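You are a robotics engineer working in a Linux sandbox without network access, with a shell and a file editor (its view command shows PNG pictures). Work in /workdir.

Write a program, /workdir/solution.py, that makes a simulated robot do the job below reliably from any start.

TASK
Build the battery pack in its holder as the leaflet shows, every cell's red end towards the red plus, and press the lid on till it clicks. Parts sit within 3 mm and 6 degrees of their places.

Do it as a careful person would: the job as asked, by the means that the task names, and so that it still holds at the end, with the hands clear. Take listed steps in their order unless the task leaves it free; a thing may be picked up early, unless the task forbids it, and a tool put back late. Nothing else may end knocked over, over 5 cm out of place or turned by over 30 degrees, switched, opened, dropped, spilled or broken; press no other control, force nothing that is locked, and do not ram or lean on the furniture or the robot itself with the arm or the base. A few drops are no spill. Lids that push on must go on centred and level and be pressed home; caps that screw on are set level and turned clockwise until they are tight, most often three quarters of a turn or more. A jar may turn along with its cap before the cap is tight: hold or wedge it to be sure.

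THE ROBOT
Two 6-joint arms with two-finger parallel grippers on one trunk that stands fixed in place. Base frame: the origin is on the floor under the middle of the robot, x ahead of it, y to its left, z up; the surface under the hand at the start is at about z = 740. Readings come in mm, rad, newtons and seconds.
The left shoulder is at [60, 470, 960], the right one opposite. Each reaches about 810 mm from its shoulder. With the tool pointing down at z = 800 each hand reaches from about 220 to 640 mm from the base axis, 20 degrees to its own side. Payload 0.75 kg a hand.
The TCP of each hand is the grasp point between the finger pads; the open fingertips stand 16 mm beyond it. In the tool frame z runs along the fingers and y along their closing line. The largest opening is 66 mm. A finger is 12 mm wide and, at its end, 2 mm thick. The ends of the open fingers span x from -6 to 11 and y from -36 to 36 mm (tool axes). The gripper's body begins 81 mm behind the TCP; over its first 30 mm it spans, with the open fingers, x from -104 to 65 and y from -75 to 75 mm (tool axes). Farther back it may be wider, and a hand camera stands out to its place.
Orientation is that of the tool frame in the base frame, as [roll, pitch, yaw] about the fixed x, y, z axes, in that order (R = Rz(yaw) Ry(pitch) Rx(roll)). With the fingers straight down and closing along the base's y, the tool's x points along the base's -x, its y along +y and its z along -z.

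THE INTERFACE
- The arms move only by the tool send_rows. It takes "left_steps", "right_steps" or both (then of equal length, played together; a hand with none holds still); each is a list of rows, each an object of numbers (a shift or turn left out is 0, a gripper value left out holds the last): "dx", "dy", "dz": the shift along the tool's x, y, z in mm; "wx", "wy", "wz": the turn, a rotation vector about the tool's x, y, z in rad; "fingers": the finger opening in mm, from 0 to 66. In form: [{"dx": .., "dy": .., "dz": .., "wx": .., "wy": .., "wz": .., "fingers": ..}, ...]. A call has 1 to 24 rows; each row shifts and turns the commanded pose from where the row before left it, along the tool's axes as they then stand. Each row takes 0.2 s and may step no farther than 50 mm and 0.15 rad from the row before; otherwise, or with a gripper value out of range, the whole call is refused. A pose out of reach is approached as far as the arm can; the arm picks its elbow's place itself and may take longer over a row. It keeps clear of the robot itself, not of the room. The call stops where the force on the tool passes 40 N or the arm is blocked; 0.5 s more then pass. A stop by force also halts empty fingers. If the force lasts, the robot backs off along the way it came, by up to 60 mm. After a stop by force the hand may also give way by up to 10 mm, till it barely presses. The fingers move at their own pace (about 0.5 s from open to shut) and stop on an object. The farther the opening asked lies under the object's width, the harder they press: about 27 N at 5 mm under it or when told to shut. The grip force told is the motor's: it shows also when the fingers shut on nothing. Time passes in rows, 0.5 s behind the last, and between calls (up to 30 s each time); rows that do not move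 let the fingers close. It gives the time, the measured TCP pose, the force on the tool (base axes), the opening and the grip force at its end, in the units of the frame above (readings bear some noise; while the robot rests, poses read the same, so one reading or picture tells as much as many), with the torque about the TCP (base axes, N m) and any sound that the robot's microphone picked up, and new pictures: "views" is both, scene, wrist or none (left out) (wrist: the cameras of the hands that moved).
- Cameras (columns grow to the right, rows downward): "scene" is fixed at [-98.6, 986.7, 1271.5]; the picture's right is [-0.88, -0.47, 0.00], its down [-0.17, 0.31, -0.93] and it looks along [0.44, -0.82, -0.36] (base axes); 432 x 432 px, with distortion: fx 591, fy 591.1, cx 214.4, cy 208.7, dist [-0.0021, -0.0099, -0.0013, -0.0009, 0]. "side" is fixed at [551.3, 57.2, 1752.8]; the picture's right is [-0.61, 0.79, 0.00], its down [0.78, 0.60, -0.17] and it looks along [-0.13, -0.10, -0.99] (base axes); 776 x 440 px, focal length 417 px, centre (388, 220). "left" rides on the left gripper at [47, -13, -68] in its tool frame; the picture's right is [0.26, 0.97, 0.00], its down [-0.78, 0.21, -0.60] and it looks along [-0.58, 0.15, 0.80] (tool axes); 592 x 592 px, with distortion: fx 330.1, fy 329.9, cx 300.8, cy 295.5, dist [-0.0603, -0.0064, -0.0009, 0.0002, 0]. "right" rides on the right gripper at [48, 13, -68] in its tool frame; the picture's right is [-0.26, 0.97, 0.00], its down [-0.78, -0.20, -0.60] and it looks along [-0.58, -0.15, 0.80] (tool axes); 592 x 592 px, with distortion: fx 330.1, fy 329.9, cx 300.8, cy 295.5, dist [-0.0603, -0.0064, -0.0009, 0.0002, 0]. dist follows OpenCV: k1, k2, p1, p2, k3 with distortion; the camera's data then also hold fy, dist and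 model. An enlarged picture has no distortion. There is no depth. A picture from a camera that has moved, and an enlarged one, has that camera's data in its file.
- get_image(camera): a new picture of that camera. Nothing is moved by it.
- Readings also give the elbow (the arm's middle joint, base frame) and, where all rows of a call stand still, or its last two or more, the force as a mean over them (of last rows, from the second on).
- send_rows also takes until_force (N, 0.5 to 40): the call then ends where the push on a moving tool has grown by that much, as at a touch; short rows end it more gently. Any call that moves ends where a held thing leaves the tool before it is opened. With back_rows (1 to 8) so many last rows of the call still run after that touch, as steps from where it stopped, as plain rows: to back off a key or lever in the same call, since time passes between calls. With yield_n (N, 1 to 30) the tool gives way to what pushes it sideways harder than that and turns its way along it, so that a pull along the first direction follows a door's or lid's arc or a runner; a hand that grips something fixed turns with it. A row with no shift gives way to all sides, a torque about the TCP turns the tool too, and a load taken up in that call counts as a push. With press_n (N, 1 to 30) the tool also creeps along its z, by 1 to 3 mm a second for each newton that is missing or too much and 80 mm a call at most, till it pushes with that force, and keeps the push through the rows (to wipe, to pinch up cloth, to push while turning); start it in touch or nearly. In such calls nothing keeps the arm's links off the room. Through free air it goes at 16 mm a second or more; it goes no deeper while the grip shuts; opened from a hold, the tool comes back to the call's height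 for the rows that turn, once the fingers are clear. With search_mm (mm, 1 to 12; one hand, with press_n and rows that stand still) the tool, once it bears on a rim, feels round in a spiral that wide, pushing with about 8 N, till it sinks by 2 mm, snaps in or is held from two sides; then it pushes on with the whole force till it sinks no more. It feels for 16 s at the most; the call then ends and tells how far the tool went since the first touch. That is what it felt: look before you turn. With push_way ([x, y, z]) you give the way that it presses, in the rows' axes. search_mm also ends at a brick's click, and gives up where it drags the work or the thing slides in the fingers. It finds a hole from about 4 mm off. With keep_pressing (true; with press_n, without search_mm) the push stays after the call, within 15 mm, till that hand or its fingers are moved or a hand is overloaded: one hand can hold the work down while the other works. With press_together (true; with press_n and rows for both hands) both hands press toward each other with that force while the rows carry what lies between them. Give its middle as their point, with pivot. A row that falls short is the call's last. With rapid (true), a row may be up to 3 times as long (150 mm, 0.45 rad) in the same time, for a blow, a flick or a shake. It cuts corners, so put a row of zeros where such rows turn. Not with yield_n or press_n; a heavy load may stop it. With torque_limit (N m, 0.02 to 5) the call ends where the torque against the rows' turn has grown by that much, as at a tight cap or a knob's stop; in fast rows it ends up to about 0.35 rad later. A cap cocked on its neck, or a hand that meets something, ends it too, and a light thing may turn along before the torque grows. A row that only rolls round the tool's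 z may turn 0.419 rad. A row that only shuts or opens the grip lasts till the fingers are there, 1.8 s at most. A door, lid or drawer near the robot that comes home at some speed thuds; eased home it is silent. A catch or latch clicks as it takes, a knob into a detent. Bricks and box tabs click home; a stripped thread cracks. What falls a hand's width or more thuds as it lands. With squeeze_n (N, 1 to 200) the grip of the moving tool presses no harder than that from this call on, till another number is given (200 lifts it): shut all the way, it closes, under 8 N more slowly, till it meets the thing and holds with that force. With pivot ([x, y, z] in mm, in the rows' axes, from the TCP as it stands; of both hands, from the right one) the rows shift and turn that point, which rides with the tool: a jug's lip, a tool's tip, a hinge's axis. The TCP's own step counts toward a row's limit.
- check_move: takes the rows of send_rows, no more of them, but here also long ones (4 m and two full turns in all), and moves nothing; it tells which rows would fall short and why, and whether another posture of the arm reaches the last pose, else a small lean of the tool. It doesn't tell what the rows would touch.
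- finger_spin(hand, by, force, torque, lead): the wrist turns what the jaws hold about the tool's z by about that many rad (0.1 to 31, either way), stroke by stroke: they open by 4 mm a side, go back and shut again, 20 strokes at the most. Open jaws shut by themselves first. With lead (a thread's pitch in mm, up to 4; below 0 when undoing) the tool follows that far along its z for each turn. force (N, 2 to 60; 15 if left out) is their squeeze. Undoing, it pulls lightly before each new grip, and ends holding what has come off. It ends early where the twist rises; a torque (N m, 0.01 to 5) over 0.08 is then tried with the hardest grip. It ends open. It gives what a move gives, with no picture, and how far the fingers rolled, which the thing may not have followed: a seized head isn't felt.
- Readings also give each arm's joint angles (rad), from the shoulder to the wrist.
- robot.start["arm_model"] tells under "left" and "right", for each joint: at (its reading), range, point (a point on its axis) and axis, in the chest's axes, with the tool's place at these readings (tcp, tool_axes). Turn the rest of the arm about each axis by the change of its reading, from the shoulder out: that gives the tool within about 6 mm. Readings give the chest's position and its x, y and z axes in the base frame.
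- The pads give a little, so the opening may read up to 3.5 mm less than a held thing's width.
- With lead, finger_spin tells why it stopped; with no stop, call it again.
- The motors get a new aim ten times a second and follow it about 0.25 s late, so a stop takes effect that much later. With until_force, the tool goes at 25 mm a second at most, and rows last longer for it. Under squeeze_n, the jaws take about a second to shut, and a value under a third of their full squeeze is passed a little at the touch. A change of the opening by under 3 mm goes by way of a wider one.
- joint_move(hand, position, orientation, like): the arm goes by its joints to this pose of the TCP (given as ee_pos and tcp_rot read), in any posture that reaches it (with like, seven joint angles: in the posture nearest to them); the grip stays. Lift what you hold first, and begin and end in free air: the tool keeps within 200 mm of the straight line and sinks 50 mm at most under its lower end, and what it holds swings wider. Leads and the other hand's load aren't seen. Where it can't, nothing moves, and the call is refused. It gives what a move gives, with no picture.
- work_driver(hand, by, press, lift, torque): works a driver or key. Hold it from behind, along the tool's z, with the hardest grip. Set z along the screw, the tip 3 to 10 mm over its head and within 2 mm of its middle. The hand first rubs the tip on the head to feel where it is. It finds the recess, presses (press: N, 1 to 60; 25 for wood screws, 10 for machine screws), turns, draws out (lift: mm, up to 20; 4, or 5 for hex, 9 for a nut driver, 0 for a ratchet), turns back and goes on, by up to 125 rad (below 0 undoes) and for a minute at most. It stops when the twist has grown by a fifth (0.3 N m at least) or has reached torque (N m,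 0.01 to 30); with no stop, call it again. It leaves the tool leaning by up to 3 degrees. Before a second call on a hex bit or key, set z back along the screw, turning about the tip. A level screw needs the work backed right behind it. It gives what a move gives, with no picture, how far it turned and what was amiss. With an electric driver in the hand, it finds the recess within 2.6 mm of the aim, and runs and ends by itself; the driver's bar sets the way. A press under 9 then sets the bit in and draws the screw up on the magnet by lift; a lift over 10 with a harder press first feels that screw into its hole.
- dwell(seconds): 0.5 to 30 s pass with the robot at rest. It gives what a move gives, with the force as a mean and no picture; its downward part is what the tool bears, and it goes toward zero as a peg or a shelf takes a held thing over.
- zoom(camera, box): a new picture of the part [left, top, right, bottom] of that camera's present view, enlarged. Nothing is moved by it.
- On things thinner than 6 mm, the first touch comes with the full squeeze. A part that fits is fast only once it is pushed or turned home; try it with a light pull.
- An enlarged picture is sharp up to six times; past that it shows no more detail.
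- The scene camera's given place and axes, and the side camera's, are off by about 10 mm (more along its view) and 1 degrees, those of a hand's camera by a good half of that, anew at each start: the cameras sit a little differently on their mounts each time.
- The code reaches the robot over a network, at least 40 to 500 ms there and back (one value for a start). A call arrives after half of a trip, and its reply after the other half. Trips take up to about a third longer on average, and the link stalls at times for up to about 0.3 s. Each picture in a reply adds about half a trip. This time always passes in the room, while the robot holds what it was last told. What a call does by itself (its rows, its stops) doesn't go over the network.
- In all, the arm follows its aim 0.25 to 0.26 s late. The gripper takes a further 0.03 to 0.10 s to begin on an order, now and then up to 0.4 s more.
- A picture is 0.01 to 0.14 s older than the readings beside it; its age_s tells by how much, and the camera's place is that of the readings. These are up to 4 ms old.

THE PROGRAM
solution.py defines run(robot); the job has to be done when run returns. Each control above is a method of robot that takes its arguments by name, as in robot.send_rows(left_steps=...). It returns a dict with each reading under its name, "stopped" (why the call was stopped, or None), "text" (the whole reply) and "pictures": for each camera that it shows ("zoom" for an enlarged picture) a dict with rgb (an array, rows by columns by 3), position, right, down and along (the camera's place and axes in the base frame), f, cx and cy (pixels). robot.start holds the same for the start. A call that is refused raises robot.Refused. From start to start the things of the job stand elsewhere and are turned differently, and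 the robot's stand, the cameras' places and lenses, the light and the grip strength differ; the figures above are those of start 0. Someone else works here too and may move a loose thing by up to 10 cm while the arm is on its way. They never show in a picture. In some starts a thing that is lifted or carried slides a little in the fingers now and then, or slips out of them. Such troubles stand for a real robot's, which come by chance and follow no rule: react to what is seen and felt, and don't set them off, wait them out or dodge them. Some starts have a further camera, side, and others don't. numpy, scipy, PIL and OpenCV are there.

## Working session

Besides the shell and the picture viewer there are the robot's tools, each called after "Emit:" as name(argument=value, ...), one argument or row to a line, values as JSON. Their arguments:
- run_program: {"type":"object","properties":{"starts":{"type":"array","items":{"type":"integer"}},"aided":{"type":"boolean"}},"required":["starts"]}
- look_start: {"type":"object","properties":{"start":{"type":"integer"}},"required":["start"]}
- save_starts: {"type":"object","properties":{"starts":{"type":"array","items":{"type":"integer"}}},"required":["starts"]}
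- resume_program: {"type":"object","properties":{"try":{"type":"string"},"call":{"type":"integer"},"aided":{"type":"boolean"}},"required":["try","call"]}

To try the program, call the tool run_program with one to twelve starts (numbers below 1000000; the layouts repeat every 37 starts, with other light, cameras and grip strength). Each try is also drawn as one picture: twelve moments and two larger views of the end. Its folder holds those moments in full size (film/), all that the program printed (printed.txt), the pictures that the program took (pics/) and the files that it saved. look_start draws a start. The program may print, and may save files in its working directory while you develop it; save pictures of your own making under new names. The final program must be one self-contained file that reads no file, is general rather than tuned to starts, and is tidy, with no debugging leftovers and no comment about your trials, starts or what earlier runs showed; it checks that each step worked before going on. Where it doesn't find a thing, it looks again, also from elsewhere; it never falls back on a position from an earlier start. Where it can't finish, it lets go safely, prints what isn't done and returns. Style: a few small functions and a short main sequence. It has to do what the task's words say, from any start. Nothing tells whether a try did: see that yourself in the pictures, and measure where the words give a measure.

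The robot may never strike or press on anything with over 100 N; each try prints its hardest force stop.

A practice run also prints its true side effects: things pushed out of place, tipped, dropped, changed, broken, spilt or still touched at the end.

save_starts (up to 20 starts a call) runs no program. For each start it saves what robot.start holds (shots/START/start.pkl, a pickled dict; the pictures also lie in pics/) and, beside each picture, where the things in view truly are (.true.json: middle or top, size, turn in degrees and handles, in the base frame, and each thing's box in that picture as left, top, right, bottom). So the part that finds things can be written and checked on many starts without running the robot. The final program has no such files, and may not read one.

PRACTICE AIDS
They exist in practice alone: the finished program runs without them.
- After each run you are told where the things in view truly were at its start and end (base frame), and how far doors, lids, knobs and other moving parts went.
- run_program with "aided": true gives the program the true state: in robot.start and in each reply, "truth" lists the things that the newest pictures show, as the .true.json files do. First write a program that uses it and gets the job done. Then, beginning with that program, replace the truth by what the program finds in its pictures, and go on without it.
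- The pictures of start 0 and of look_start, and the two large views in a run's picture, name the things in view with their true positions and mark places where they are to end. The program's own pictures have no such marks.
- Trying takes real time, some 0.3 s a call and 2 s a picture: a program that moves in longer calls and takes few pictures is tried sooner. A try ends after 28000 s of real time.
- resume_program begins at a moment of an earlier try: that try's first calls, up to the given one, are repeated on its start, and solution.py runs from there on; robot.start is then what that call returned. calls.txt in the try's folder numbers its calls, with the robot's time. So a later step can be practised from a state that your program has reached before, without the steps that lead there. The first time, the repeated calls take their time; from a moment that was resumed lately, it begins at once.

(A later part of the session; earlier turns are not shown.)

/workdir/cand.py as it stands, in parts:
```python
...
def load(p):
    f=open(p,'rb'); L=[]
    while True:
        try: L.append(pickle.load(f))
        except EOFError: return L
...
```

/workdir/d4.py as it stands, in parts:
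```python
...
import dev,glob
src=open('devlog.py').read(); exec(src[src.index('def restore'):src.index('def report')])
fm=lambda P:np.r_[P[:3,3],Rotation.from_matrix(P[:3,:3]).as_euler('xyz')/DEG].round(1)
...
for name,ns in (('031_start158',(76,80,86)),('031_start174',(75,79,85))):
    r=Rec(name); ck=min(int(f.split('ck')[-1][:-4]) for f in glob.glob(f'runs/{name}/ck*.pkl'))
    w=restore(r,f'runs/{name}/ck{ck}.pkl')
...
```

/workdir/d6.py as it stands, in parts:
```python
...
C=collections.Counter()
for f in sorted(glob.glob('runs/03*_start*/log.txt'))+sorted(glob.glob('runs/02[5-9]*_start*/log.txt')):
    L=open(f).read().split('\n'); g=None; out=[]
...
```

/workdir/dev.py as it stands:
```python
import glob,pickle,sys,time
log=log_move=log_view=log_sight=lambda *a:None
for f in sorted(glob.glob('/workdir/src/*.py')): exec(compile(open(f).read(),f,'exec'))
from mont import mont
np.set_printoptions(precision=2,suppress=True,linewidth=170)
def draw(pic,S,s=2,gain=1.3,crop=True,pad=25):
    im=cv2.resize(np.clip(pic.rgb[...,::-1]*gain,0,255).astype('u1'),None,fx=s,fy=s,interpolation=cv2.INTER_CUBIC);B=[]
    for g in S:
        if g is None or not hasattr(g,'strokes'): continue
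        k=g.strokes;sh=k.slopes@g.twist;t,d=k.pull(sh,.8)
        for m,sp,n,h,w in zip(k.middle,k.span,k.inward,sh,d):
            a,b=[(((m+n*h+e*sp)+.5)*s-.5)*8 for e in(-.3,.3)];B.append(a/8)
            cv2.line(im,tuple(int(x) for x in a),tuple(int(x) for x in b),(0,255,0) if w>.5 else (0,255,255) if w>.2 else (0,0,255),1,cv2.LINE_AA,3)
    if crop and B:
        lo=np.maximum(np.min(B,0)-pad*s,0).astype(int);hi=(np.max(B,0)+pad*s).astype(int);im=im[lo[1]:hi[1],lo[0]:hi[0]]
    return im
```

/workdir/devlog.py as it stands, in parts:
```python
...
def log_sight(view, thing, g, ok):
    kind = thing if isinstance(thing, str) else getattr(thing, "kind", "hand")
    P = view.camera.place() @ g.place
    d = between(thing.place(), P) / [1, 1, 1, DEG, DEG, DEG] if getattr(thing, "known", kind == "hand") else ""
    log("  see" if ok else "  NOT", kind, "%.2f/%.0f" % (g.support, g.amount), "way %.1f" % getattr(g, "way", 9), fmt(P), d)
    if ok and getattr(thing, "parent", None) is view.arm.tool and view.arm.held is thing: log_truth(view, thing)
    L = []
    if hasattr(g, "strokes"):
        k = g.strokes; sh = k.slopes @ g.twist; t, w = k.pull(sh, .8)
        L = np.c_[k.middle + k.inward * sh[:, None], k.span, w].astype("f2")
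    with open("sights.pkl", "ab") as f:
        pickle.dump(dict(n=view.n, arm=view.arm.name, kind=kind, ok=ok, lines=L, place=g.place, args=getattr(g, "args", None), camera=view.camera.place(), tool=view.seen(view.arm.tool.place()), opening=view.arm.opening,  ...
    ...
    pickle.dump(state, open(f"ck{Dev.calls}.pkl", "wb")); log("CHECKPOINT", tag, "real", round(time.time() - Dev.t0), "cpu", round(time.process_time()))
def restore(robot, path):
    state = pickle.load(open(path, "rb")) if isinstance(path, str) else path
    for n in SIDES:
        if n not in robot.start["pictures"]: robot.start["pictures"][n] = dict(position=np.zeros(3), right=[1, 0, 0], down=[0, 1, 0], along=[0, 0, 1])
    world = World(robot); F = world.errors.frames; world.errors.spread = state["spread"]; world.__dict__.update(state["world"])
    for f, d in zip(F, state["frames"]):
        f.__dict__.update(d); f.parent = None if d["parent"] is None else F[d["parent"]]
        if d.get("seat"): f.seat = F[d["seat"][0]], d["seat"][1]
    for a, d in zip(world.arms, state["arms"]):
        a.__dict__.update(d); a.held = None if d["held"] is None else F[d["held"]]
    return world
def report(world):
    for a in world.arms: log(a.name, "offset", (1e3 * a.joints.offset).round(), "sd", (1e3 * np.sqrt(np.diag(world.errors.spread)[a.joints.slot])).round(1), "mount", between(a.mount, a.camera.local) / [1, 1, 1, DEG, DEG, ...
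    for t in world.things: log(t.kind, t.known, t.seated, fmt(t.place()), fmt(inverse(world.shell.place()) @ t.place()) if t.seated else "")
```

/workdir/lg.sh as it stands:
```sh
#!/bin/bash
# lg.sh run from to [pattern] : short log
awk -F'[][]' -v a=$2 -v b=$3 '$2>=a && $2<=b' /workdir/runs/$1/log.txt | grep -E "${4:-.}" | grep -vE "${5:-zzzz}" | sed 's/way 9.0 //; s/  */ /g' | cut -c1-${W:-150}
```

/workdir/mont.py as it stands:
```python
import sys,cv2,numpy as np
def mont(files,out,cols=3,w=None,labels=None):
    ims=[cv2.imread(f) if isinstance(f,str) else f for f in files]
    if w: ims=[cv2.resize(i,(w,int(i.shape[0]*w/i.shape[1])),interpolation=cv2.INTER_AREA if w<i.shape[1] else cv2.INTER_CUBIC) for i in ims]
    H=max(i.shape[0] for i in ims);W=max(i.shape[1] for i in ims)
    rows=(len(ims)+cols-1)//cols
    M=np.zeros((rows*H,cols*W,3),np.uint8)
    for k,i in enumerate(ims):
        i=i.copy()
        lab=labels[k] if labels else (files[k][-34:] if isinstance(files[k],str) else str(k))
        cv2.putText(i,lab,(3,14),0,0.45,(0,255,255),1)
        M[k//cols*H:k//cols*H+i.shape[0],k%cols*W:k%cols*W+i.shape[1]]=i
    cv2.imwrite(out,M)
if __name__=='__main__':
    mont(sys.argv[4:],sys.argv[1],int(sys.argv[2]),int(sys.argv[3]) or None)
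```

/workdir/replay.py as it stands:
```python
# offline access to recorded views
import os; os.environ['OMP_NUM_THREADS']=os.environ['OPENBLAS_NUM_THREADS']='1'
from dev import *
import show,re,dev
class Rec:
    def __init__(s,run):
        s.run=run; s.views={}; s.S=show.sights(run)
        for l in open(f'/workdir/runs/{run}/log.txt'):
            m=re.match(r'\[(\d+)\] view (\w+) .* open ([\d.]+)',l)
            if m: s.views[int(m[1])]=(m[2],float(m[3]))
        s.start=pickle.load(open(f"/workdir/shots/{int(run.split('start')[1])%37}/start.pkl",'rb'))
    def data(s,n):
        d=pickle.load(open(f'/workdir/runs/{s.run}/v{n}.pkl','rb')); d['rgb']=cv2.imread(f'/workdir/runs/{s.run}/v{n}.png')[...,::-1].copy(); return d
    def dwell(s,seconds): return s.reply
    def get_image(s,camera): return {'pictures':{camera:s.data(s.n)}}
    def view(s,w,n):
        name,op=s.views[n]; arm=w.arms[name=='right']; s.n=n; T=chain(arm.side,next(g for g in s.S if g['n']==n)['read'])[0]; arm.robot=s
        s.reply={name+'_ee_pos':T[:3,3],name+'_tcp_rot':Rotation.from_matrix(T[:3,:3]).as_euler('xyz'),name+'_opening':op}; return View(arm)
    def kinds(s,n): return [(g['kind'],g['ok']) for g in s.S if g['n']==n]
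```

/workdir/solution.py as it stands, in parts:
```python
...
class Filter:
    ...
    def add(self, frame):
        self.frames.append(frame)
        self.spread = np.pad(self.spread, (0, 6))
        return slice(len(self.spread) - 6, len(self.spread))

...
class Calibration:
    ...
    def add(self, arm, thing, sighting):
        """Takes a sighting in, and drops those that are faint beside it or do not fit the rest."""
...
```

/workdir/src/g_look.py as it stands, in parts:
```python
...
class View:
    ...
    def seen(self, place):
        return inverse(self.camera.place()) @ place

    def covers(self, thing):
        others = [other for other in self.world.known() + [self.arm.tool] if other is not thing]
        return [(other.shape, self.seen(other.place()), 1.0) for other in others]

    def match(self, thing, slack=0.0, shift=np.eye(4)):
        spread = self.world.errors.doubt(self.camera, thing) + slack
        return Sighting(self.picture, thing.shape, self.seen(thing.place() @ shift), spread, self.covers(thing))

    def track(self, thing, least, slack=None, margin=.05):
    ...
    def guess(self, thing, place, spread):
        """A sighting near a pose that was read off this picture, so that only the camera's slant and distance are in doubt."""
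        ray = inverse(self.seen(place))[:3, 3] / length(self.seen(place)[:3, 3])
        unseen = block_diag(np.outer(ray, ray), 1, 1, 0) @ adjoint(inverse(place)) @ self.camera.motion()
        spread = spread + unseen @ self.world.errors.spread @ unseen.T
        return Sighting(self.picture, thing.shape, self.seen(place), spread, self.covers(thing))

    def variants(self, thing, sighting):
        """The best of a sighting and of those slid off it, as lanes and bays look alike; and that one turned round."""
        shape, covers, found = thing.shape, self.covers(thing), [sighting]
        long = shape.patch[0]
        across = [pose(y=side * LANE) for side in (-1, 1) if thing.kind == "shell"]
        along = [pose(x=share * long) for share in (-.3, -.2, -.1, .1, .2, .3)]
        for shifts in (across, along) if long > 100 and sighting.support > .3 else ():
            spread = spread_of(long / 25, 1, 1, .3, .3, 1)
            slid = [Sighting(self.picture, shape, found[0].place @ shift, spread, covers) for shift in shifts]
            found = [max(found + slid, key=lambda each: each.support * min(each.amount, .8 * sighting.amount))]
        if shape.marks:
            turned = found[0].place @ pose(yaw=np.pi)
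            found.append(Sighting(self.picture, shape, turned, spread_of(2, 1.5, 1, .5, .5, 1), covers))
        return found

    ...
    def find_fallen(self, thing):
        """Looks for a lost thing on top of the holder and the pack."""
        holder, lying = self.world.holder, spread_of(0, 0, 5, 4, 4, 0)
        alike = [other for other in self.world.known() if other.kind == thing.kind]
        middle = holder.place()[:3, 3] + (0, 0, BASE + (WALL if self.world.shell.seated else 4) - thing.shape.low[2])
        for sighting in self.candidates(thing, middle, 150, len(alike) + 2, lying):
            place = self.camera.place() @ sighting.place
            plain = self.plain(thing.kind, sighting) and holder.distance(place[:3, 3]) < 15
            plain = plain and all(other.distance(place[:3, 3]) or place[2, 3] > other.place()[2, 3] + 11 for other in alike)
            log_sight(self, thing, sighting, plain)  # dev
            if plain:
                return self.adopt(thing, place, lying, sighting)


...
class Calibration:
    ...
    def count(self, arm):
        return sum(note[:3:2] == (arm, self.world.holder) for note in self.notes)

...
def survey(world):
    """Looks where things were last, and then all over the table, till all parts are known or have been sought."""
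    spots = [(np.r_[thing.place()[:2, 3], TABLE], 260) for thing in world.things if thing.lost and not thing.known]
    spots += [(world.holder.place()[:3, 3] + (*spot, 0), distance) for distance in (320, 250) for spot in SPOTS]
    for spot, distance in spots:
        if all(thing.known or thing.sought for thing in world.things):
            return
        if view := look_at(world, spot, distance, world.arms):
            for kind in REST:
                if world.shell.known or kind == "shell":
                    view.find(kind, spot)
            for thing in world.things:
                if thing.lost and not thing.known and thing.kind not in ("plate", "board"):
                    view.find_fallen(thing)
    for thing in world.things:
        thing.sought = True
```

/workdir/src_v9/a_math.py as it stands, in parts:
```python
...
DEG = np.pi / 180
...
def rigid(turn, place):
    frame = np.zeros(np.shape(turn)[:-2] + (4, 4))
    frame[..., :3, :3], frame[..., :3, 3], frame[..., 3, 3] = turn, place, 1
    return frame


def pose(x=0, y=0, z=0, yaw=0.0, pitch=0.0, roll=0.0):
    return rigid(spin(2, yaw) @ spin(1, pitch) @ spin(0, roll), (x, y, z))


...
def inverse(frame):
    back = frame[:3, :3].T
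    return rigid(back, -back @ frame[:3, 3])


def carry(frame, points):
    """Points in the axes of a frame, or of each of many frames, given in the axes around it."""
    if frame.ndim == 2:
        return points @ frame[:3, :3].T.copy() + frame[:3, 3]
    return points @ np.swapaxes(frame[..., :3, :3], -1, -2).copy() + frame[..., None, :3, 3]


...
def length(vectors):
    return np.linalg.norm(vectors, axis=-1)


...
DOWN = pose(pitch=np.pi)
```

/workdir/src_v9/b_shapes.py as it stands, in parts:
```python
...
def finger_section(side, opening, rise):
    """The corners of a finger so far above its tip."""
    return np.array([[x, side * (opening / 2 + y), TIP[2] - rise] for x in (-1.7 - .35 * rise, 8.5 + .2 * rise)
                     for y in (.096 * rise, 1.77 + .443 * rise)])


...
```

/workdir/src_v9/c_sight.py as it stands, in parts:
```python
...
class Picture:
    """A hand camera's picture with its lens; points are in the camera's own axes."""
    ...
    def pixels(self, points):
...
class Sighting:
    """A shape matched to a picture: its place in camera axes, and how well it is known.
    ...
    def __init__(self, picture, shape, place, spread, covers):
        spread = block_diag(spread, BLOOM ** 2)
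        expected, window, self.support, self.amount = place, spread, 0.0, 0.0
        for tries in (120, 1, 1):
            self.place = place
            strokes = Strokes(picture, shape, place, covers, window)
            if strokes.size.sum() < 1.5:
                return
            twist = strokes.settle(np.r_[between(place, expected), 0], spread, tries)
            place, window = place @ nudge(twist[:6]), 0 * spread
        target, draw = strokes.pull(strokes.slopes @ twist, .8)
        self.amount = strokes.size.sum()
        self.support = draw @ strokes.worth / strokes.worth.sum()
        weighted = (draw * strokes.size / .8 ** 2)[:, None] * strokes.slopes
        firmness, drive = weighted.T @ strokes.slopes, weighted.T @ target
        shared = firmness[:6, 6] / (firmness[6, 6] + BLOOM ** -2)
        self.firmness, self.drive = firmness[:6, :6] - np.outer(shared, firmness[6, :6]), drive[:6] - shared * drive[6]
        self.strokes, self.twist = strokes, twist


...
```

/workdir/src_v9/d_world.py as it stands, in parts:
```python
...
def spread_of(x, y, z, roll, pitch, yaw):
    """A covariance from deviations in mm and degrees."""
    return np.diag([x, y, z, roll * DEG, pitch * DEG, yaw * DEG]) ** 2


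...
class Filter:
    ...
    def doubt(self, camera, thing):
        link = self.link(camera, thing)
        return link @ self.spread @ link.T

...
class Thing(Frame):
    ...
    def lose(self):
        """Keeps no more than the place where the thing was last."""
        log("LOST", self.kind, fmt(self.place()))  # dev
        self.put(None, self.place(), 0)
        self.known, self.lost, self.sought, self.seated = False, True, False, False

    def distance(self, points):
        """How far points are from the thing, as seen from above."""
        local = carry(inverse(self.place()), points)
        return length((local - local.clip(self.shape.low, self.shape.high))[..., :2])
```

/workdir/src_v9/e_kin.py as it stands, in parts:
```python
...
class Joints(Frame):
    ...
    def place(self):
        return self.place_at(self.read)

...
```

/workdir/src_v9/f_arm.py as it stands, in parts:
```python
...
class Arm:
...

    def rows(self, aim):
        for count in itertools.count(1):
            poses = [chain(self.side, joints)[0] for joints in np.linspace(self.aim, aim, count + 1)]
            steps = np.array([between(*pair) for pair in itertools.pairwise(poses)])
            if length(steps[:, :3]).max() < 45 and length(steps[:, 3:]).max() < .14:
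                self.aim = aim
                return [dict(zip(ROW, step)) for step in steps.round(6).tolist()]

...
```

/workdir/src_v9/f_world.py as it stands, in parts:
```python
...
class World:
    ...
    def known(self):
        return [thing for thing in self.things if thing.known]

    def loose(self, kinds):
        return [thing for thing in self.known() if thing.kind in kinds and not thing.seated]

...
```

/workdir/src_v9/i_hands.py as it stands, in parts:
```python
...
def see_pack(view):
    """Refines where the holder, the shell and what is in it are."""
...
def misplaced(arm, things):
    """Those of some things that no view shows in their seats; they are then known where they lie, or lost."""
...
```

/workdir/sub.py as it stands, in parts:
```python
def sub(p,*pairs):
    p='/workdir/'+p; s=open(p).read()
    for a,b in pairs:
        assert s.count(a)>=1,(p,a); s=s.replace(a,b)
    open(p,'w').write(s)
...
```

```bash
cd /workdir; python - <<'E'
import json
d=json.load(open('shots/1/pics/000_right.true.json')) if __import__('os').path.exists('shots/1/pics/000_right.true.json') else None
import glob
for f in glob.glob('shots/1/**/*.true.json',recursive=True):
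    d=json.load(open(f)); T=d['things'] if isinstance(d,dict) else d
    for t in T:
        if 'tray' in t['name'] or 'cell' in t['name']: print(f[-22:],{k:v for k,v in t.items() if k!='box'})
    break
E
W=150 ./lg.sh 032_start186 700 765 "PLAN|grasp|reach|view|TEXT"
```

```text
ics/000_side.true.json {'name': 'lithium cell', 'centre': [514.0, -187.0, 755.0], 'size': [65.0, 18.0, 18.0], 'yaw': -92.0, 'tilt': 9, 'foot_top_z': [745.0, 766.0]}
ics/000_side.true.json {'name': 'lithium cell', 'centre': [511.0, -271.0, 755.0], 'size': [65.0, 18.0, 18.0], 'yaw': 88.0, 'tilt': 9, 'foot_top_z': [745.0, 766.0]}
ics/000_side.true.json {'name': 'lithium cell', 'centre': [552.0, -188.0, 755.0], 'size': [65.0, 18.0, 18.0], 'yaw': -92.0, 'tilt': 9, 'foot_top_z': [745.0, 766.0]}
ics/000_side.true.json {'name': 'lithium cell', 'centre': [549.0, -272.0, 755.0], 'size': [65.0, 18.0, 18.0], 'yaw': -92.0, 'tilt': 9, 'foot_top_z': [745.0, 766.0]}
ics/000_side.true.json {'name': 'lithium cell', 'centre': [590.0, -190.0, 755.0], 'size': [65.0, 18.0, 18.0], 'yaw': 88.0, 'tilt': 9, 'foot_top_z': [745.0, 766.0]}
ics/000_side.true.json {'name': 'lithium cell', 'centre': [587.0, -274.0, 755.0], 'size': [65.0, 18.0, 18.0], 'yaw': -92.0, 'tilt': 9, 'foot_top_z': [745.0, 766.0]}
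ics/000_side.true.json {'name': 'lithium cell', 'centre': [628.0, -191.0, 755.0], 'size': [65.0, 18.0, 18.0], 'yaw': 88.0, 'tilt': 9, 'foot_top_z': [745.0, 766.0]}
ics/000_side.true.json {'name': 'lithium cell', 'centre': [625.0, -275.0, 755.0], 'size': [65.0, 18.0, 18.0], 'yaw': -92.0, 'tilt': 9, 'foot_top_z': [745.0, 766.0]}
[702] view left tool (398.4 -15.4 799.8 | -178.9 -34.0 -100.8) open 65.9
[712] reach [ 0.15 0.23 -0.33]
[713] grasp cell 17.1 (-11.9 0.0 9.6 | 0.0 34.7 180.0) was (-11.9 0.3 9.6 | 0.2 34.7 -179.9)
[717] view left tool (397.1 -13.4 792.2 | 179.6 -33.5 -99.9) open 17.1
[720] view left tool (563.9 123.6 803.4 | 179.0 -35.2 -89.1) open 17.1
[723] view left tool (568.1 119.1 800.3 | -179.7 -35.1 -90.2) open 17.1
[735] view left tool (566.9 119.1 800.5 | -179.9 -34.8 -89.9) open 17.1
[747] view left tool (560.3 123.5 807.2 | 179.3 -34.8 -89.7) open 65.9
[747] PLAN cell 9.96 right at (515.5 -186.7 755.0 | 0.0 0.0 -92.7) grip (-0.9 0.0 12.2 | 0.0 14.0 0.0) direct False
[753] view right tool (513.4 -185.8 805.6 | 179.7 -13.9 87.5) open 65.9
[764] reach [-1.15 0.05 -1.38]
[765] grasp cell 17.3 (-0.9 0.0 10.5 | 0.0 14.1 0.0) was (-0.9 -1.5 10.5 | -0.4 14.1 0.0)
```

```bash
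cd /workdir && python - <<'E'
import cv2,numpy as np
a=cv2.imread('runs/032_start186/v753.png'); 
cv2.imwrite('tmp/m.png',np.clip(cv2.resize(a[100:500,60:560],None,fx=2.2,fy=2.2,interpolation=cv2.INTER_CUBIC)*1.3,0,255).astype('u1'))
E
grep -h -A0 -E "PLAN cell|grasp cell|reach \[" runs/03[012]_start*/log.txt | python -c "
import sys,re,numpy as np
z=None;R={'tray':[],'table':[]}
for l in sys.stdin:
    if 'PLAN' in l: z=float(re.search(r'at \(\S+ \S+ (\S+)',l)[1]); r=None
    elif 'reach' in l: r=[float(x) for x in l.split('[')[-1].strip()[:-1].split()]
    elif r and z: R['tray' if 753<z<757 else 'table'].append(r)
for k,v in R.items(): v=np.array(v); print(k,len(v),np.percentile(v[:,2],[0,5,25,50,75,95,100]).round(1), np.percentile(np.hypot(v[:,0],v[:,1]),[50,95,100]).round(1))
"; ls runs | grep 020 | head -3; ls old | head
```

```text
tray 841 [-2.8 -1.3 -0.4  0.2  0.6  1.1  2.2] [0.6 1.4 2.4]
table 216 [-2.2 -1.3 -0.3  0.3  0.8  1.2  7.7] [0.7 1.4 2.4]
cal1.pkl
cal2.py
cal3.py
cal4.py
fr.py
fr2.py
head.txt
lay_rough.pkl
survey.py
```

View /workdir/tmp/m.png

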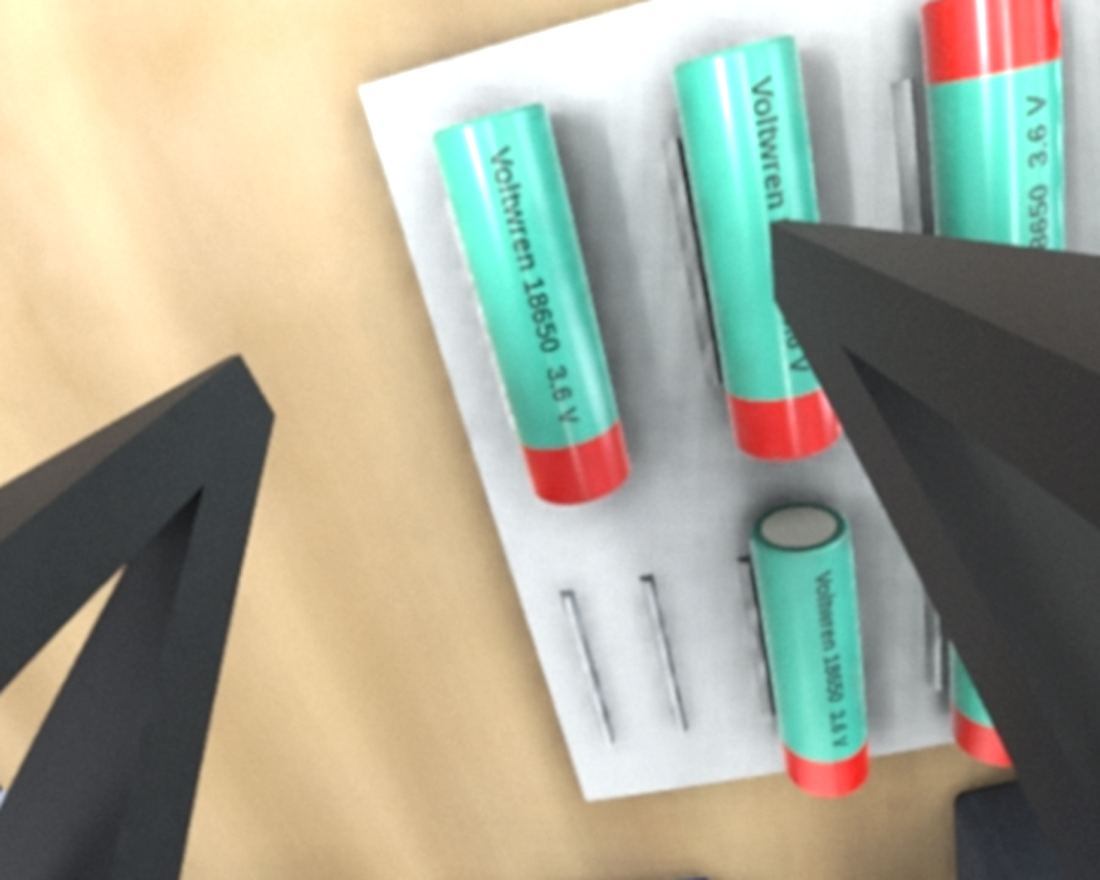

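```bash
cd /workdir && grep -h '"cell": .*Grips' src_v*/h_plan.py | cut -c1-110; W=170 ./lg.sh 025_start76 555 580 "PLAN|grasp|reach|SETB|TEXT"; cat > d9.py <<'E'
from replay import *
r=Rec('032_start186'); 
def cam(n): return next(g for g in r.S if g['n']==n)['camera']
ns=[n for n,(a,o) in r.views.items() if a=='right' and o>60 and n>740][:14]
out=[]
for n in ns:
    try: C=cam(n)
    except StopIteration: continue
    P=Picture(r.data(n)); p=carry(inverse(C),np.array([[511,-271,748.]])); px=P.pixels(p)[0]
    print(n,C[:3,3].round(),px.round(),length(p[0]).round())
E
python d9.py
```

```text
         "cell": Grips("cell", 18.2, -5, 16, 16, 0)}
         "cell": Grips("cell", 18.2, -5, 16, 16, 0)}
         "cell": Grips("cell", 18.2, -5, 16, 16, 0)}
         "cell": [Grips("cell", 18.2, [-3.8], 16, 16, 0)],
         "cell": [Grips("cell", 18.2, [-3.8], 16, 16, 0)],
         "cell": [Grips("cell", 18.2, [-3.8], 16, 16, 0)],
         "cell": [Grips("cell", 18.2, [-3.8], 16, 16, 0)],
         "cell": [Grips("cell", 18.2, [-3.8], 16, 16, 0)],
         "cell": [Grips("cell", 18.2, [-3.8], 16, 16, 0)],
[564] PLAN cell 6.14 left at (566.7 39.1 764.2 | -0.5 -3.2 -91.0) grip (-19.9 -1.4 10.2 | -9.7 34.6 174.4) direct True
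[577] reach [ 0.21 -0.19 -0.4 ]
[579] SETBACK the fingers closed on more than the cell
753 [ 528. -158.  877.] [346. 402.] 172.0
782 [415.   2. 862.] [623. 523.] 311.0
815 [532.   4. 917.] [399. 658.] 323.0
818 [520. -10. 959.] [383. 580.] 336.0
854 [ 500. -278. 1051.] [246. 186.] 304.0
857 [ 441. -216. 1054.] [344. 257.] 318.0
860 [ 569. -261. 1050.] [159. 180.] 308.0
898 [ 511. -267.  986.] [225. 188.] 238.0
901 [ 433. -213.  983.] [313. 297.] 254.0
904 [ 581. -254.  980.] [113. 186.] 243.0
919 [ 561. -241.  877.] [210. 229.] 142.0
949 [415. -18. 864.] [608. 464.] 295.0
951 [415. -18. 865.] [607. 464.] 295.0
954 [531.   0. 915.] [399. 656.] 319.0
```

```bash
cd /workdir && cat > d9.py <<'E'
from replay import *
r=Rec('032_start186'); 
def cam(n): return next(g for g in r.S if g['n']==n)['camera']
ns=[n for n,(a,o) in r.views.items() if a=='right' and o>60 and n>1190]
T=[]
for n in [919]+ns:
    try: C=cam(n)
    except StopIteration: continue
    P=Picture(r.data(n)); p=carry(inverse(C),np.array([[513,-229,748.]])); px=P.pixels(p)[0]
    if length(p[0])<190 and (px>60).all() and (px<530).all():
        print(n,C[:3,3].round(),px.round(),length(p[0]).round())
        im=r.data(n)['rgb'][...,::-1]; x,y=px.astype(int); c=cv2.copyMakeBorder(im,150,150,150,150,0)[y+30:y+270,x+70:x+230]
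        T.append(cv2.resize(c,None,fx=2.5,fy=2.5,interpolation=cv2.INTER_CUBIC))
cv2.imwrite('tmp/m.png',np.hstack(T[:3]))
E
python d9.py
```

```text
919 [ 561. -241.  877.] [168. 119.] 138.0
1370 [ 600. -241.  867.] [ 68. 153.] 148.0
1612 [ 594. -158.  866.] [143. 360.] 159.0
```

View /workdir/tmp/m.png

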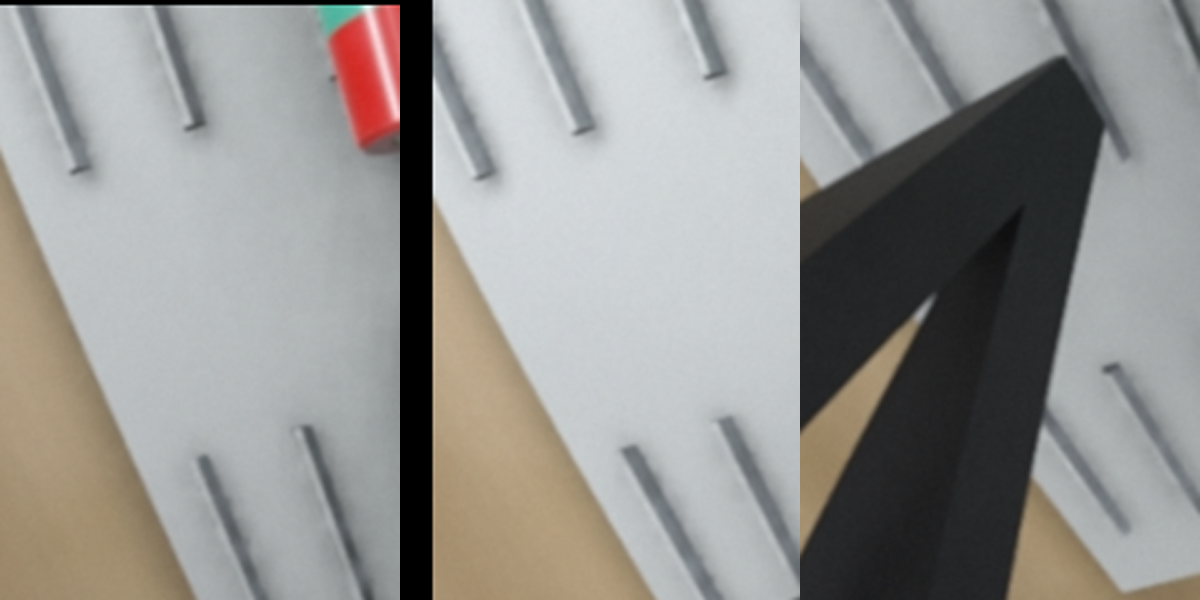

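```bash
cd /workdir && cat > d10.py <<'E'
from dev import *
import re,collections
R={'tray':[],'table':[]}; D=collections.Counter()
for f in sorted(glob.glob('runs/02[1-9]_start*/log.txt')+glob.glob('runs/03*_start*/log.txt')):
    z=None
    for l in open(f):
        if 'PLAN' in l: m=re.search(r'PLAN (\w+) .*? at \(\S+ \S+ (\S+)',l); z=float(m[2]) if m and m[1]=='cell' else None
        m=re.search(r'grasp cell ([\d.]+) .* was \((.*)\)',l)
        if m and z:
            v=np.array(m[2].replace('|','').split(),float); T=rigid(Rotation.from_euler('xyz',v[3:]*DEG).as_matrix(),v[:3])@inverse(DOWN)
            tips=np.array([carry(T,finger_section(s,18.2,0))[:,2].min() for s in (1,-1)])
            R['tray' if 753<z<757 else 'table'].append((tips.min(),tips.mean(),float(m[1]),abs(v[3]),int(f[5:8])))
        m=re.match(r'\[\d+\] down ([\d.]+) ',l)
        if m and z and f>'runs/03': D[round(float(m[1]))]+=1
for k,v in R.items():
    v=np.array(v); print(k,len(v),'lowest',np.percentile(v[:,0],[0,1,5,25,50,75,95,100]).round(1),'mean',np.percentile(v[:,1],[0,1,5,50,95]).round(1),'roll',np.percentile(v[:,3],[50,75,90,100]).round())
v=np.array(R['tray']); print(v[v[:,0].argsort()][:14].round(1)); print(v[v[:,2]>17.6].round(1)); print(D)
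E
python d10.py
```

```text
tray 430 lowest [-7.9 -6.9 -6.  -4.7 -4.1 -3.6 -3.  -2.1] mean [-6.6 -5.9 -5.2 -3.9 -2.9] roll [ 0.  1.  9. 20.]
table 129 lowest [-6.6 -5.8 -5.5 -4.5 -3.8 -3.3 -2.6 -2.2] mean [-5.8 -5.7 -5.2 -3.7 -2.4] roll [ 0.  1.  1. 18.]
[[-7.9 -6.6 17.3  8.1 32. ]
 [-7.2 -4.4 17.3 16.7 32. ]
 [-7.2 -4.4 17.1 16.8 25. ]
 [-7.  -5.7 17.2  8.1 25. ]
 [-7.  -4.2 16.7 18.1 31. ]
 [-6.7 -5.4 17.2  7.9 25. ]
 [-6.6 -6.6 17.1  0.2 31. ]
 [-6.6 -5.1 17.2  9.6 30. ]
 [-6.5 -3.8 16.9 19.6 30. ]
 [-6.5 -5.3 17.   8.9 25. ]
 [-6.5 -3.8 17.2 15.9 31. ]
 [-6.5 -3.8 16.9 17.8 22. ]
 [-6.4 -3.6 17.3 17.5 32. ]
 [-6.4 -3.6 17.2 18.2 25. ]]
[]
Counter({11: 147, 9: 70, 13: 61})
```

```bash
cd /workdir && cat > d11.py <<'E'
from dev import *
import re,collections
for f in sorted(glob.glob('runs/02[1-9]_start*/log.txt')+glob.glob('runs/03*_start*/log.txt')):
    z=None; g=None; L=open(f).read().split('\n'); 
    for i,l in enumerate(L):
        if 'PLAN' in l: m=re.search(r'PLAN (\w+) .*? at \(\S+ \S+ (\S+)',l); z=float(m[2]) if m and m[1]=='cell' else None; g=None
        m=re.search(r'grasp cell ([\d.]+) \((.*?)\) was',l)
        if m and z:
            v=np.array(m[2].replace('|','').split(),float); T=rigid(Rotation.from_euler('xyz',v[3:]*DEG).as_matrix(),v[:3])@inverse(DOWN)
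            g=carry(T,finger_section(1,18.2,0))[:,2].min(); op=m[1]; k=0; first=0
        if g and 'TRUE cell' in l:
            k+=1
            try: d=np.array(L[i-1].split('[')[-1][:-1].split(),float)
            except: continue
            if k==1: first=d[2]
            elif d[2]<-1.3 and k<4: print('   slide',f[5:-8],'depth %.1f'%(g-first),d[2].round(1))
        if g and 'left the tool' in l: print('DROP',f[5:-8],'from z',z,'open',op,'depth %.1f'%(g-first),'views',k, l.split(']')[0][1:]); g=None
E
python d11.py
```

```text
   slide 022_start44 depth -4.0 -2.0
   slide 022_start51 depth -3.9 -1.8
DROP 022_start59 from z 755.0 open 17.2 depth -3.6 views 0 730
   slide 022_start67 depth -3.8 -1.8
DROP 025_start109 from z 766.2 open 14.3 depth -1.8 views 0 791
DROP 025_start75 from z 755.0 open 17.2 depth -3.3 views 0 1131
   slide 025_start76 depth -4.1 -1.4
   slide 025_start88 depth -5.9 -2.0
   slide 025_start89 depth -4.9 -4.0
DROP 025_start89 from z 769.5 open 17.1 depth -4.2 views 0 1260
DROP 025_start98 from z 754.9 open 17.2 depth -4.9 views 1 644
   slide 025_start98 depth -2.6 -2.7
   slide 025_start98 depth -4.3 -2.9
   slide 030_start138 depth -5.7 -2.4
   slide 030_start138 depth -3.7 -1.7
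DROP 031_start162 from z 755.0 open 17.0 depth -5.6 views 1 476
   slide 031_start162 depth -3.0 -1.5
DROP 031_start174 from z 755.0 open 17.0 depth -3.3 views 1 1723
DROP 031_start177 from z 755.0 open 17.2 depth -3.7 views 1 869
DROP 032_start186 from z 749.3 open 17.3 depth -5.6 views 1 801
DROP 032_start186 from z 770.2 open 16.2 depth -2.1 views 0 1291
DROP 032_start186 from z 755.0 open 17.1 depth -3.4 views 1 1385
DROP 032_start186 from z 771.7 open 15.8 depth -3.4 views 0 1842
   slide 032_start186 depth -1.4 -2.7
DROP 032_start187 from z 755.0 open 17.1 depth -3.6 views 0 947
DROP 032_start190 from z 749.2 open 16.9 depth -3.7 views 1 839
DROP 032_start190 from z 755.0 open 16.9 depth -3.5 views 1 942
DROP 032_start190 from z 771.6 open 15.1 depth -3.7 views 0 1366
DROP 032_start190 from z 768.7 open 16.9 depth -2.1 views 0 1417
   slide 032_start221 depth -3.2 -1.7
```

```bash
cd /workdir && cat > e2.py <<'E'
from sub import *
sub('src/g_look.py',
('''    def match(self, thing, slack=0.0, shift=np.eye(4)):
        spread = self.world.errors.doubt(self.camera, thing) + slack
        return Sighting(self.picture, thing.shape, self.seen(thing.place() @ shift), spread, self.covers(thing))
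''','''    def sight(self, thing, place, spread):
        """A thing matched near a pose in camera axes. A known twin, taken to be nearer than it is, does not count."""
        sighting = Sighting(self.picture, thing.shape, place, spread, self.covers(thing))
        axis = np.outer((-1, 1), (thing.shape.high[0], 0, 0))
        ends = carry(sighting.place, axis)
        for twin in self.world.known():
            if twin.kind == thing.kind and twin is not thing:
                theirs = carry(self.seen(twin.place()), axis)
                if length(theirs * ends[:, 2:] / theirs[:, 2:] - ends).max() < 7:
                    sighting.support = 0.0
        return sighting

    def match(self, thing, slack=0.0, shift=np.eye(4)):
        return self.sight(thing, self.seen(thing.place() @ shift), self.world.errors.doubt(self.camera, thing) + slack)
'''),
('''        """A sighting near a pose that was read off this picture, so that only the camera's slant and distance are in doubt."""''',
 '''        """A sighting near a pose read off this picture, so that only the camera's slant and distance are in doubt."""'''),
('''        spread = spread + unseen @ self.world.errors.spread @ unseen.T
        return Sighting(self.picture, thing.shape, self.seen(place), spread, self.covers(thing))
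''','''        return self.sight(thing, self.seen(place), spread + unseen @ self.world.errors.spread @ unseen.T)
'''),
('''        shape, covers, found = thing.shape, self.covers(thing), [sighting]
        long = shape.patch[0]
''','''        long, found = thing.shape.patch[0], [sighting]
'''),
('''            slid = [Sighting(self.picture, shape, found[0].place @ shift, spread, covers) for shift in shifts]
''','''            slid = [self.sight(thing, found[0].place @ shift, spread) for shift in shifts]
'''),
('''        if shape.marks:
            turned = found[0].place @ pose(yaw=np.pi)
            found.append(Sighting(self.picture, shape, turned, spread_of(2, 1.5, 1, .5, .5, 1), covers))
''','''        if thing.shape.marks:
            found.append(self.sight(thing, found[0].place @ pose(yaw=np.pi), spread_of(2, 1.5, 1, .5, .5, 1)))
'''),
('''            plain = plain and all(other.distance(place[:3, 3]) or place[2, 3] > other.place()[2, 3] + 11 for other in alike)
''','''            plain = plain and all(length((other.place() - place)[:3, 3]) > 13 for other in alike)
'''))
sub('src/f_arm.py',
('''    def rows(self, aim):
        for count''','''    def rows(self, aim):
        """Rows that take the aim there. A cell goes slowly, since it would roll far if it fell."""
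        pace = .35 if self.held and self.held.kind == "cell" else 1
        for count'''),
('''length(steps[:, :3]).max() < 45 and length(steps[:, 3:]).max() < .14:''','''length(steps[:, :3]).max() < 45 * pace and length(steps[:, 3:]).max() < .14:'''))
sub('src/i_hands.py',
('''    for thing in world.things:
        if thing.kind == kind and (thing.known or thing.lost) and not thing.seated:
            if thing.distance((base.place() @ seat)[:3, 3]) < 10:
                thing.seat = base, seat
                return not misplaced(world.busy, [thing])
    return False
''','''    missing = [thing for thing in world.things if thing.lost and not thing.known and not thing.sought]
    for thing in world.loose([kind]) + missing:
        if thing.kind == kind and thing.distance((base.place() @ seat)[:3, 3]) < 10:
            thing.seat = base, seat
            return not misplaced(world.busy, [thing])
    return False
'''))
E
python e2.py; cat > d8.py <<'E'
from replay import *
import dev,glob
src=open('devlog.py').read(); exec(src[src.index('def restore'):src.index('def report')])
fm=lambda P:np.r_[P[:3,3],Rotation.from_matrix(P[:3,:3]).as_euler('xyz')/DEG].round(1)
dev.fmt=fm; dev.log=lambda *a:None
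dev.log_sight=lambda v,t,g,ok:(ok or g.support>.5) and print('  ',ok,'%.2f/%.0f'%(g.support,g.amount),round(getattr(g,'way',9),1),fm(v.camera.place()@g.place))
for name in [f[5:] for f in sorted(glob.glob('runs/03[012]_start*'))]:
    L=open(f'runs/{name}/log.txt').read(); r=None
    cks=sorted(int(f.split('ck')[-1][:-4]) for f in glob.glob(f'runs/{name}/ck*.pkl'))
    for m in list(re.finditer(r'\[(\d+)\]   see cell (\S+) way 1.0 \((\S+ \S+ 7[67]\S+)',L))[:3]:
        n=int(m[1]); r=r or Rec(name); w=restore(r,f'runs/{name}/ck{max(c for c in cks if c<=n)}.pkl')
        print(name,n,m[2],m[3])
        th=[t for t in w.things if t.kind=='cell' and not t.seated][0]; th.lose(); v=r.view(w,n); see_pack(v); v.find_fallen(th)
E
python d8.py 2>&1 | grep -v "way\| 9 \[" | cut -c1-120 | head -50; cat src/e_kin.py
```

```text
032_start186 1195 0.74/23 562.8 39.9 773.9
   False 0.60/11 -1.0 [581.7 108.1 769.    0.1  -1.7  91.3]
   False 0.52/13 -1.0 [582.3  61.1 768.6  -0.1  -2.2 -92.2]
032_start186 1298 0.74/23 563.8 38.9 772.6
   False 0.58/11 -1.0 [581.5 109.4 769.2   0.1   2.1  88.2]
   False 0.56/14 -1.0 [580.9  44.5 770.4   0.   -0.4 -90.2]
032_start186 1819 0.80/16 516.0 117.1 773.1
032_start190 861 0.88/22 569.2 111.9 772.0
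032_start190 951 0.80/17 565.9 37.6 771.2
   False 0.80/6 0.2 [584.7  55.4 768.9   0.    0.2  89.6]
   False 0.60/16 -1.0 [564.4  46.3 773.   -0.5  -0.1  90. ]
   False 0.57/17 1.0 [564.  -20.3 774.6  -0.1   0.5  89.8]
032_start190 1348 0.76/22 569.4 39.2 772.1
   False 0.66/4 1.0 [539.3 107.9 768.1  -0.    0.3 -91.1]
   False 0.55/16 1.0 [564.7 -14.1 770.1   0.    1.2  90.2]

# ---------------------------------------------------------------- the arms' build

SIDES = {"left": -1, "right": 1}
UPPER, FORE, HAND = np.array([59.5, 0, 300]), 300.0, 199.7
LOWEST = np.array([-1.6, -1.6, .56, -2.7, .25, -2.95])
HIGHEST = np.array([1.22, 1.18, 2.8, 2.7, 2.1, 2.95])


def shoulder(side):
    return np.array([60, -470.0 * side, 960])


def chain(side, joints):
    """The tool's pose, and each joint's twist in base axes."""
    turn, place, twists = np.eye(3), shoulder(side), []
    links = (0 * UPPER, UPPER, (0, 0, FORE), 0 * UPPER, 0 * UPPER, (0, 0, HAND))
    for angle, axis, link in zip(joints, (2, 1, 1, 2, 1, 2), links):
        sense = side if axis == 2 else 1
        twists.append((place, sense * turn[:, axis]))
        turn = turn @ spin(axis, sense * angle)
        place = place + turn @ link
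    points, axes = np.array(twists).transpose(1, 0, 2)
    return rigid(turn, place), np.c_[np.cross(points, axes), axes].T


def joints_for(side, tools):
    """Joint angles, elbow up, for tool poses; the elbow is past its limit where they are too far."""
    wrist = tools[..., :3, 3] - HAND * tools[..., :3, 2] - shoulder(side)
    upper, kink = length(UPPER), np.arctan2(UPPER[0], UPPER[2])
    bend = np.arccos(np.clip((length(wrist) ** 2 - upper ** 2 - FORE ** 2) / (2 * upper * FORE), -1, .96))
    swing = np.arctan2(wrist[..., 1], wrist[..., 0])
    lift = (np.arctan2(length(wrist[..., :2]), wrist[..., 2]) - kink
            - np.arctan2(FORE * np.sin(bend), upper + FORE * np.cos(bend)))
    rest = np.swapaxes(spin(2, swing) @ spin(1, lift + bend + kink), -1, -2) @ tools[..., :3, :3]
    return np.stack([side * swing, lift, bend + kink,
                     side * np.arctan2(rest[..., 1, 2], rest[..., 0, 2]),
                     np.arccos(np.clip(rest[..., 2, 2], -1, 1)),
                     side * np.arctan2(rest[..., 2, 1], -rest[..., 2, 0])], -1)


def read_tool(reply, name):
    return rigid(Rotation.from_euler("xyz", reply[name + "_tcp_rot"]).as_matrix(), reply[name + "_ee_pos"])


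def read_camera(data):
    axes = Rotation.from_matrix(np.array([data["right"], data["down"], data["along"]]).T)
    return rigid(axes.as_matrix(), data["position"])


class Joints(Frame):
    """The chain of an arm on its stand; its six errors are the offsets of the joint readings."""

    def __init__(self, errors, side, tool):
        foot = adjoint(pose(*shoulder(side)))
        stand = Frame(errors, spread=foot @ spread_of(1.5, 1.5, 1.5, .2, .55, 0) @ foot.T)
        super().__init__(errors, stand, spread=.04 ** 2 * np.eye(6))
        self.side, self.read, self.offset = side, joints_for(side, tool), np.zeros(6)

    def adjust(self, twist):
        self.offset = self.offset + twist

    def strayed(self):
        return self.offset

    def place_at(self, read):
        return self.parent.place() @ chain(self.side, read + self.offset)[0]

    def reading_for(self, places):
        return joints_for(self.side, inverse(self.parent.place()) @ places) - self.offset

    def place(self):
        return self.place_at(self.read)

    def motion(self):
        motion = self.parent.motion()
        motion[:, self.slot] = adjoint(self.parent.place()) @ chain(self.side, self.read + self.offset)[1]
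        return motion
```

```bash
cd /workdir && sed -i 's/^        self.strokes, self.twist = strokes, twist$/&  # dev/' src/c_sight.py && ./mk.sh && grep -n "log\b\|log(\|log_\|fmt(\|Dev" solution.py | grep -v np.log; awk 'length>120{print NR": "length": "$0}' solution.py; wc -l solution.py; python - <<'E'
import ast,re,collections
s=open('solution.py').read(); t=ast.parse(s)
names=set()
for n in ast.walk(t):
    if isinstance(n,(ast.FunctionDef,ast.ClassDef)): names.add(n.name)
    if isinstance(n,ast.Name) and isinstance(n.ctx,ast.Store): names.add(n.id)
    if isinstance(n,ast.Attribute) and isinstance(n.ctx,ast.Store): names.add(n.attr)
    if isinstance(n,ast.arg): names.add(n.arg)
print([n for n in names if len(re.findall(r'\b'+n+r'\b',s))<2])
E
```

```text
959: 123:         """How far points are from the known things, up to 10 mm. The cutout topples at a touch, so it counts as larger."""
1063: 121:         found = self.candidates(thing, place[:3, 3], 120 if thing.shape.large else 25, 1, spread_of(0, 0, .7, .5, .5, 0))
1065: 124:         return any(length(between(self.seen(place), each.place) * (1, 1, 0, 0, 0, 10)) > 6 and each.amount > here.amount / 2
1306: 130:          "connector": [Grips("connector", 18, [2.3, -1, -4], 6, 20, -6), Grips("connector", 30, [-4], 2, 12, -6, crosswise=True)],
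1307: 126:          "cutout": [Grips("cutout", 10, [2.3, -.7, -3.5], 2, 20, -6), Grips("cutout", 20, [-3.5], 0, 16, -6, crosswise=True)],
1361: 127:             ways.append(Way(total.min(), taking[grip, roll], thing, arm, grips, grips.rolls[roll] @ grips.poses[grip], direct))
1512: 126:     place = places[(arm.strain(places @ inverse(thing.local)) + costs.clip(None, 100)).argmin() if choice is None else choice]
1625: 122:     """Plans for a part of a kind. Where there is no way, the leaflet is given less room and all parts are sought anew."""
1714: 130:         print(f"Stopped, because {trouble}. Not put in:", ", ".join(thing.kind for thing in world.things[1:] if not thing.seated))
1715 solution.py
[]
```

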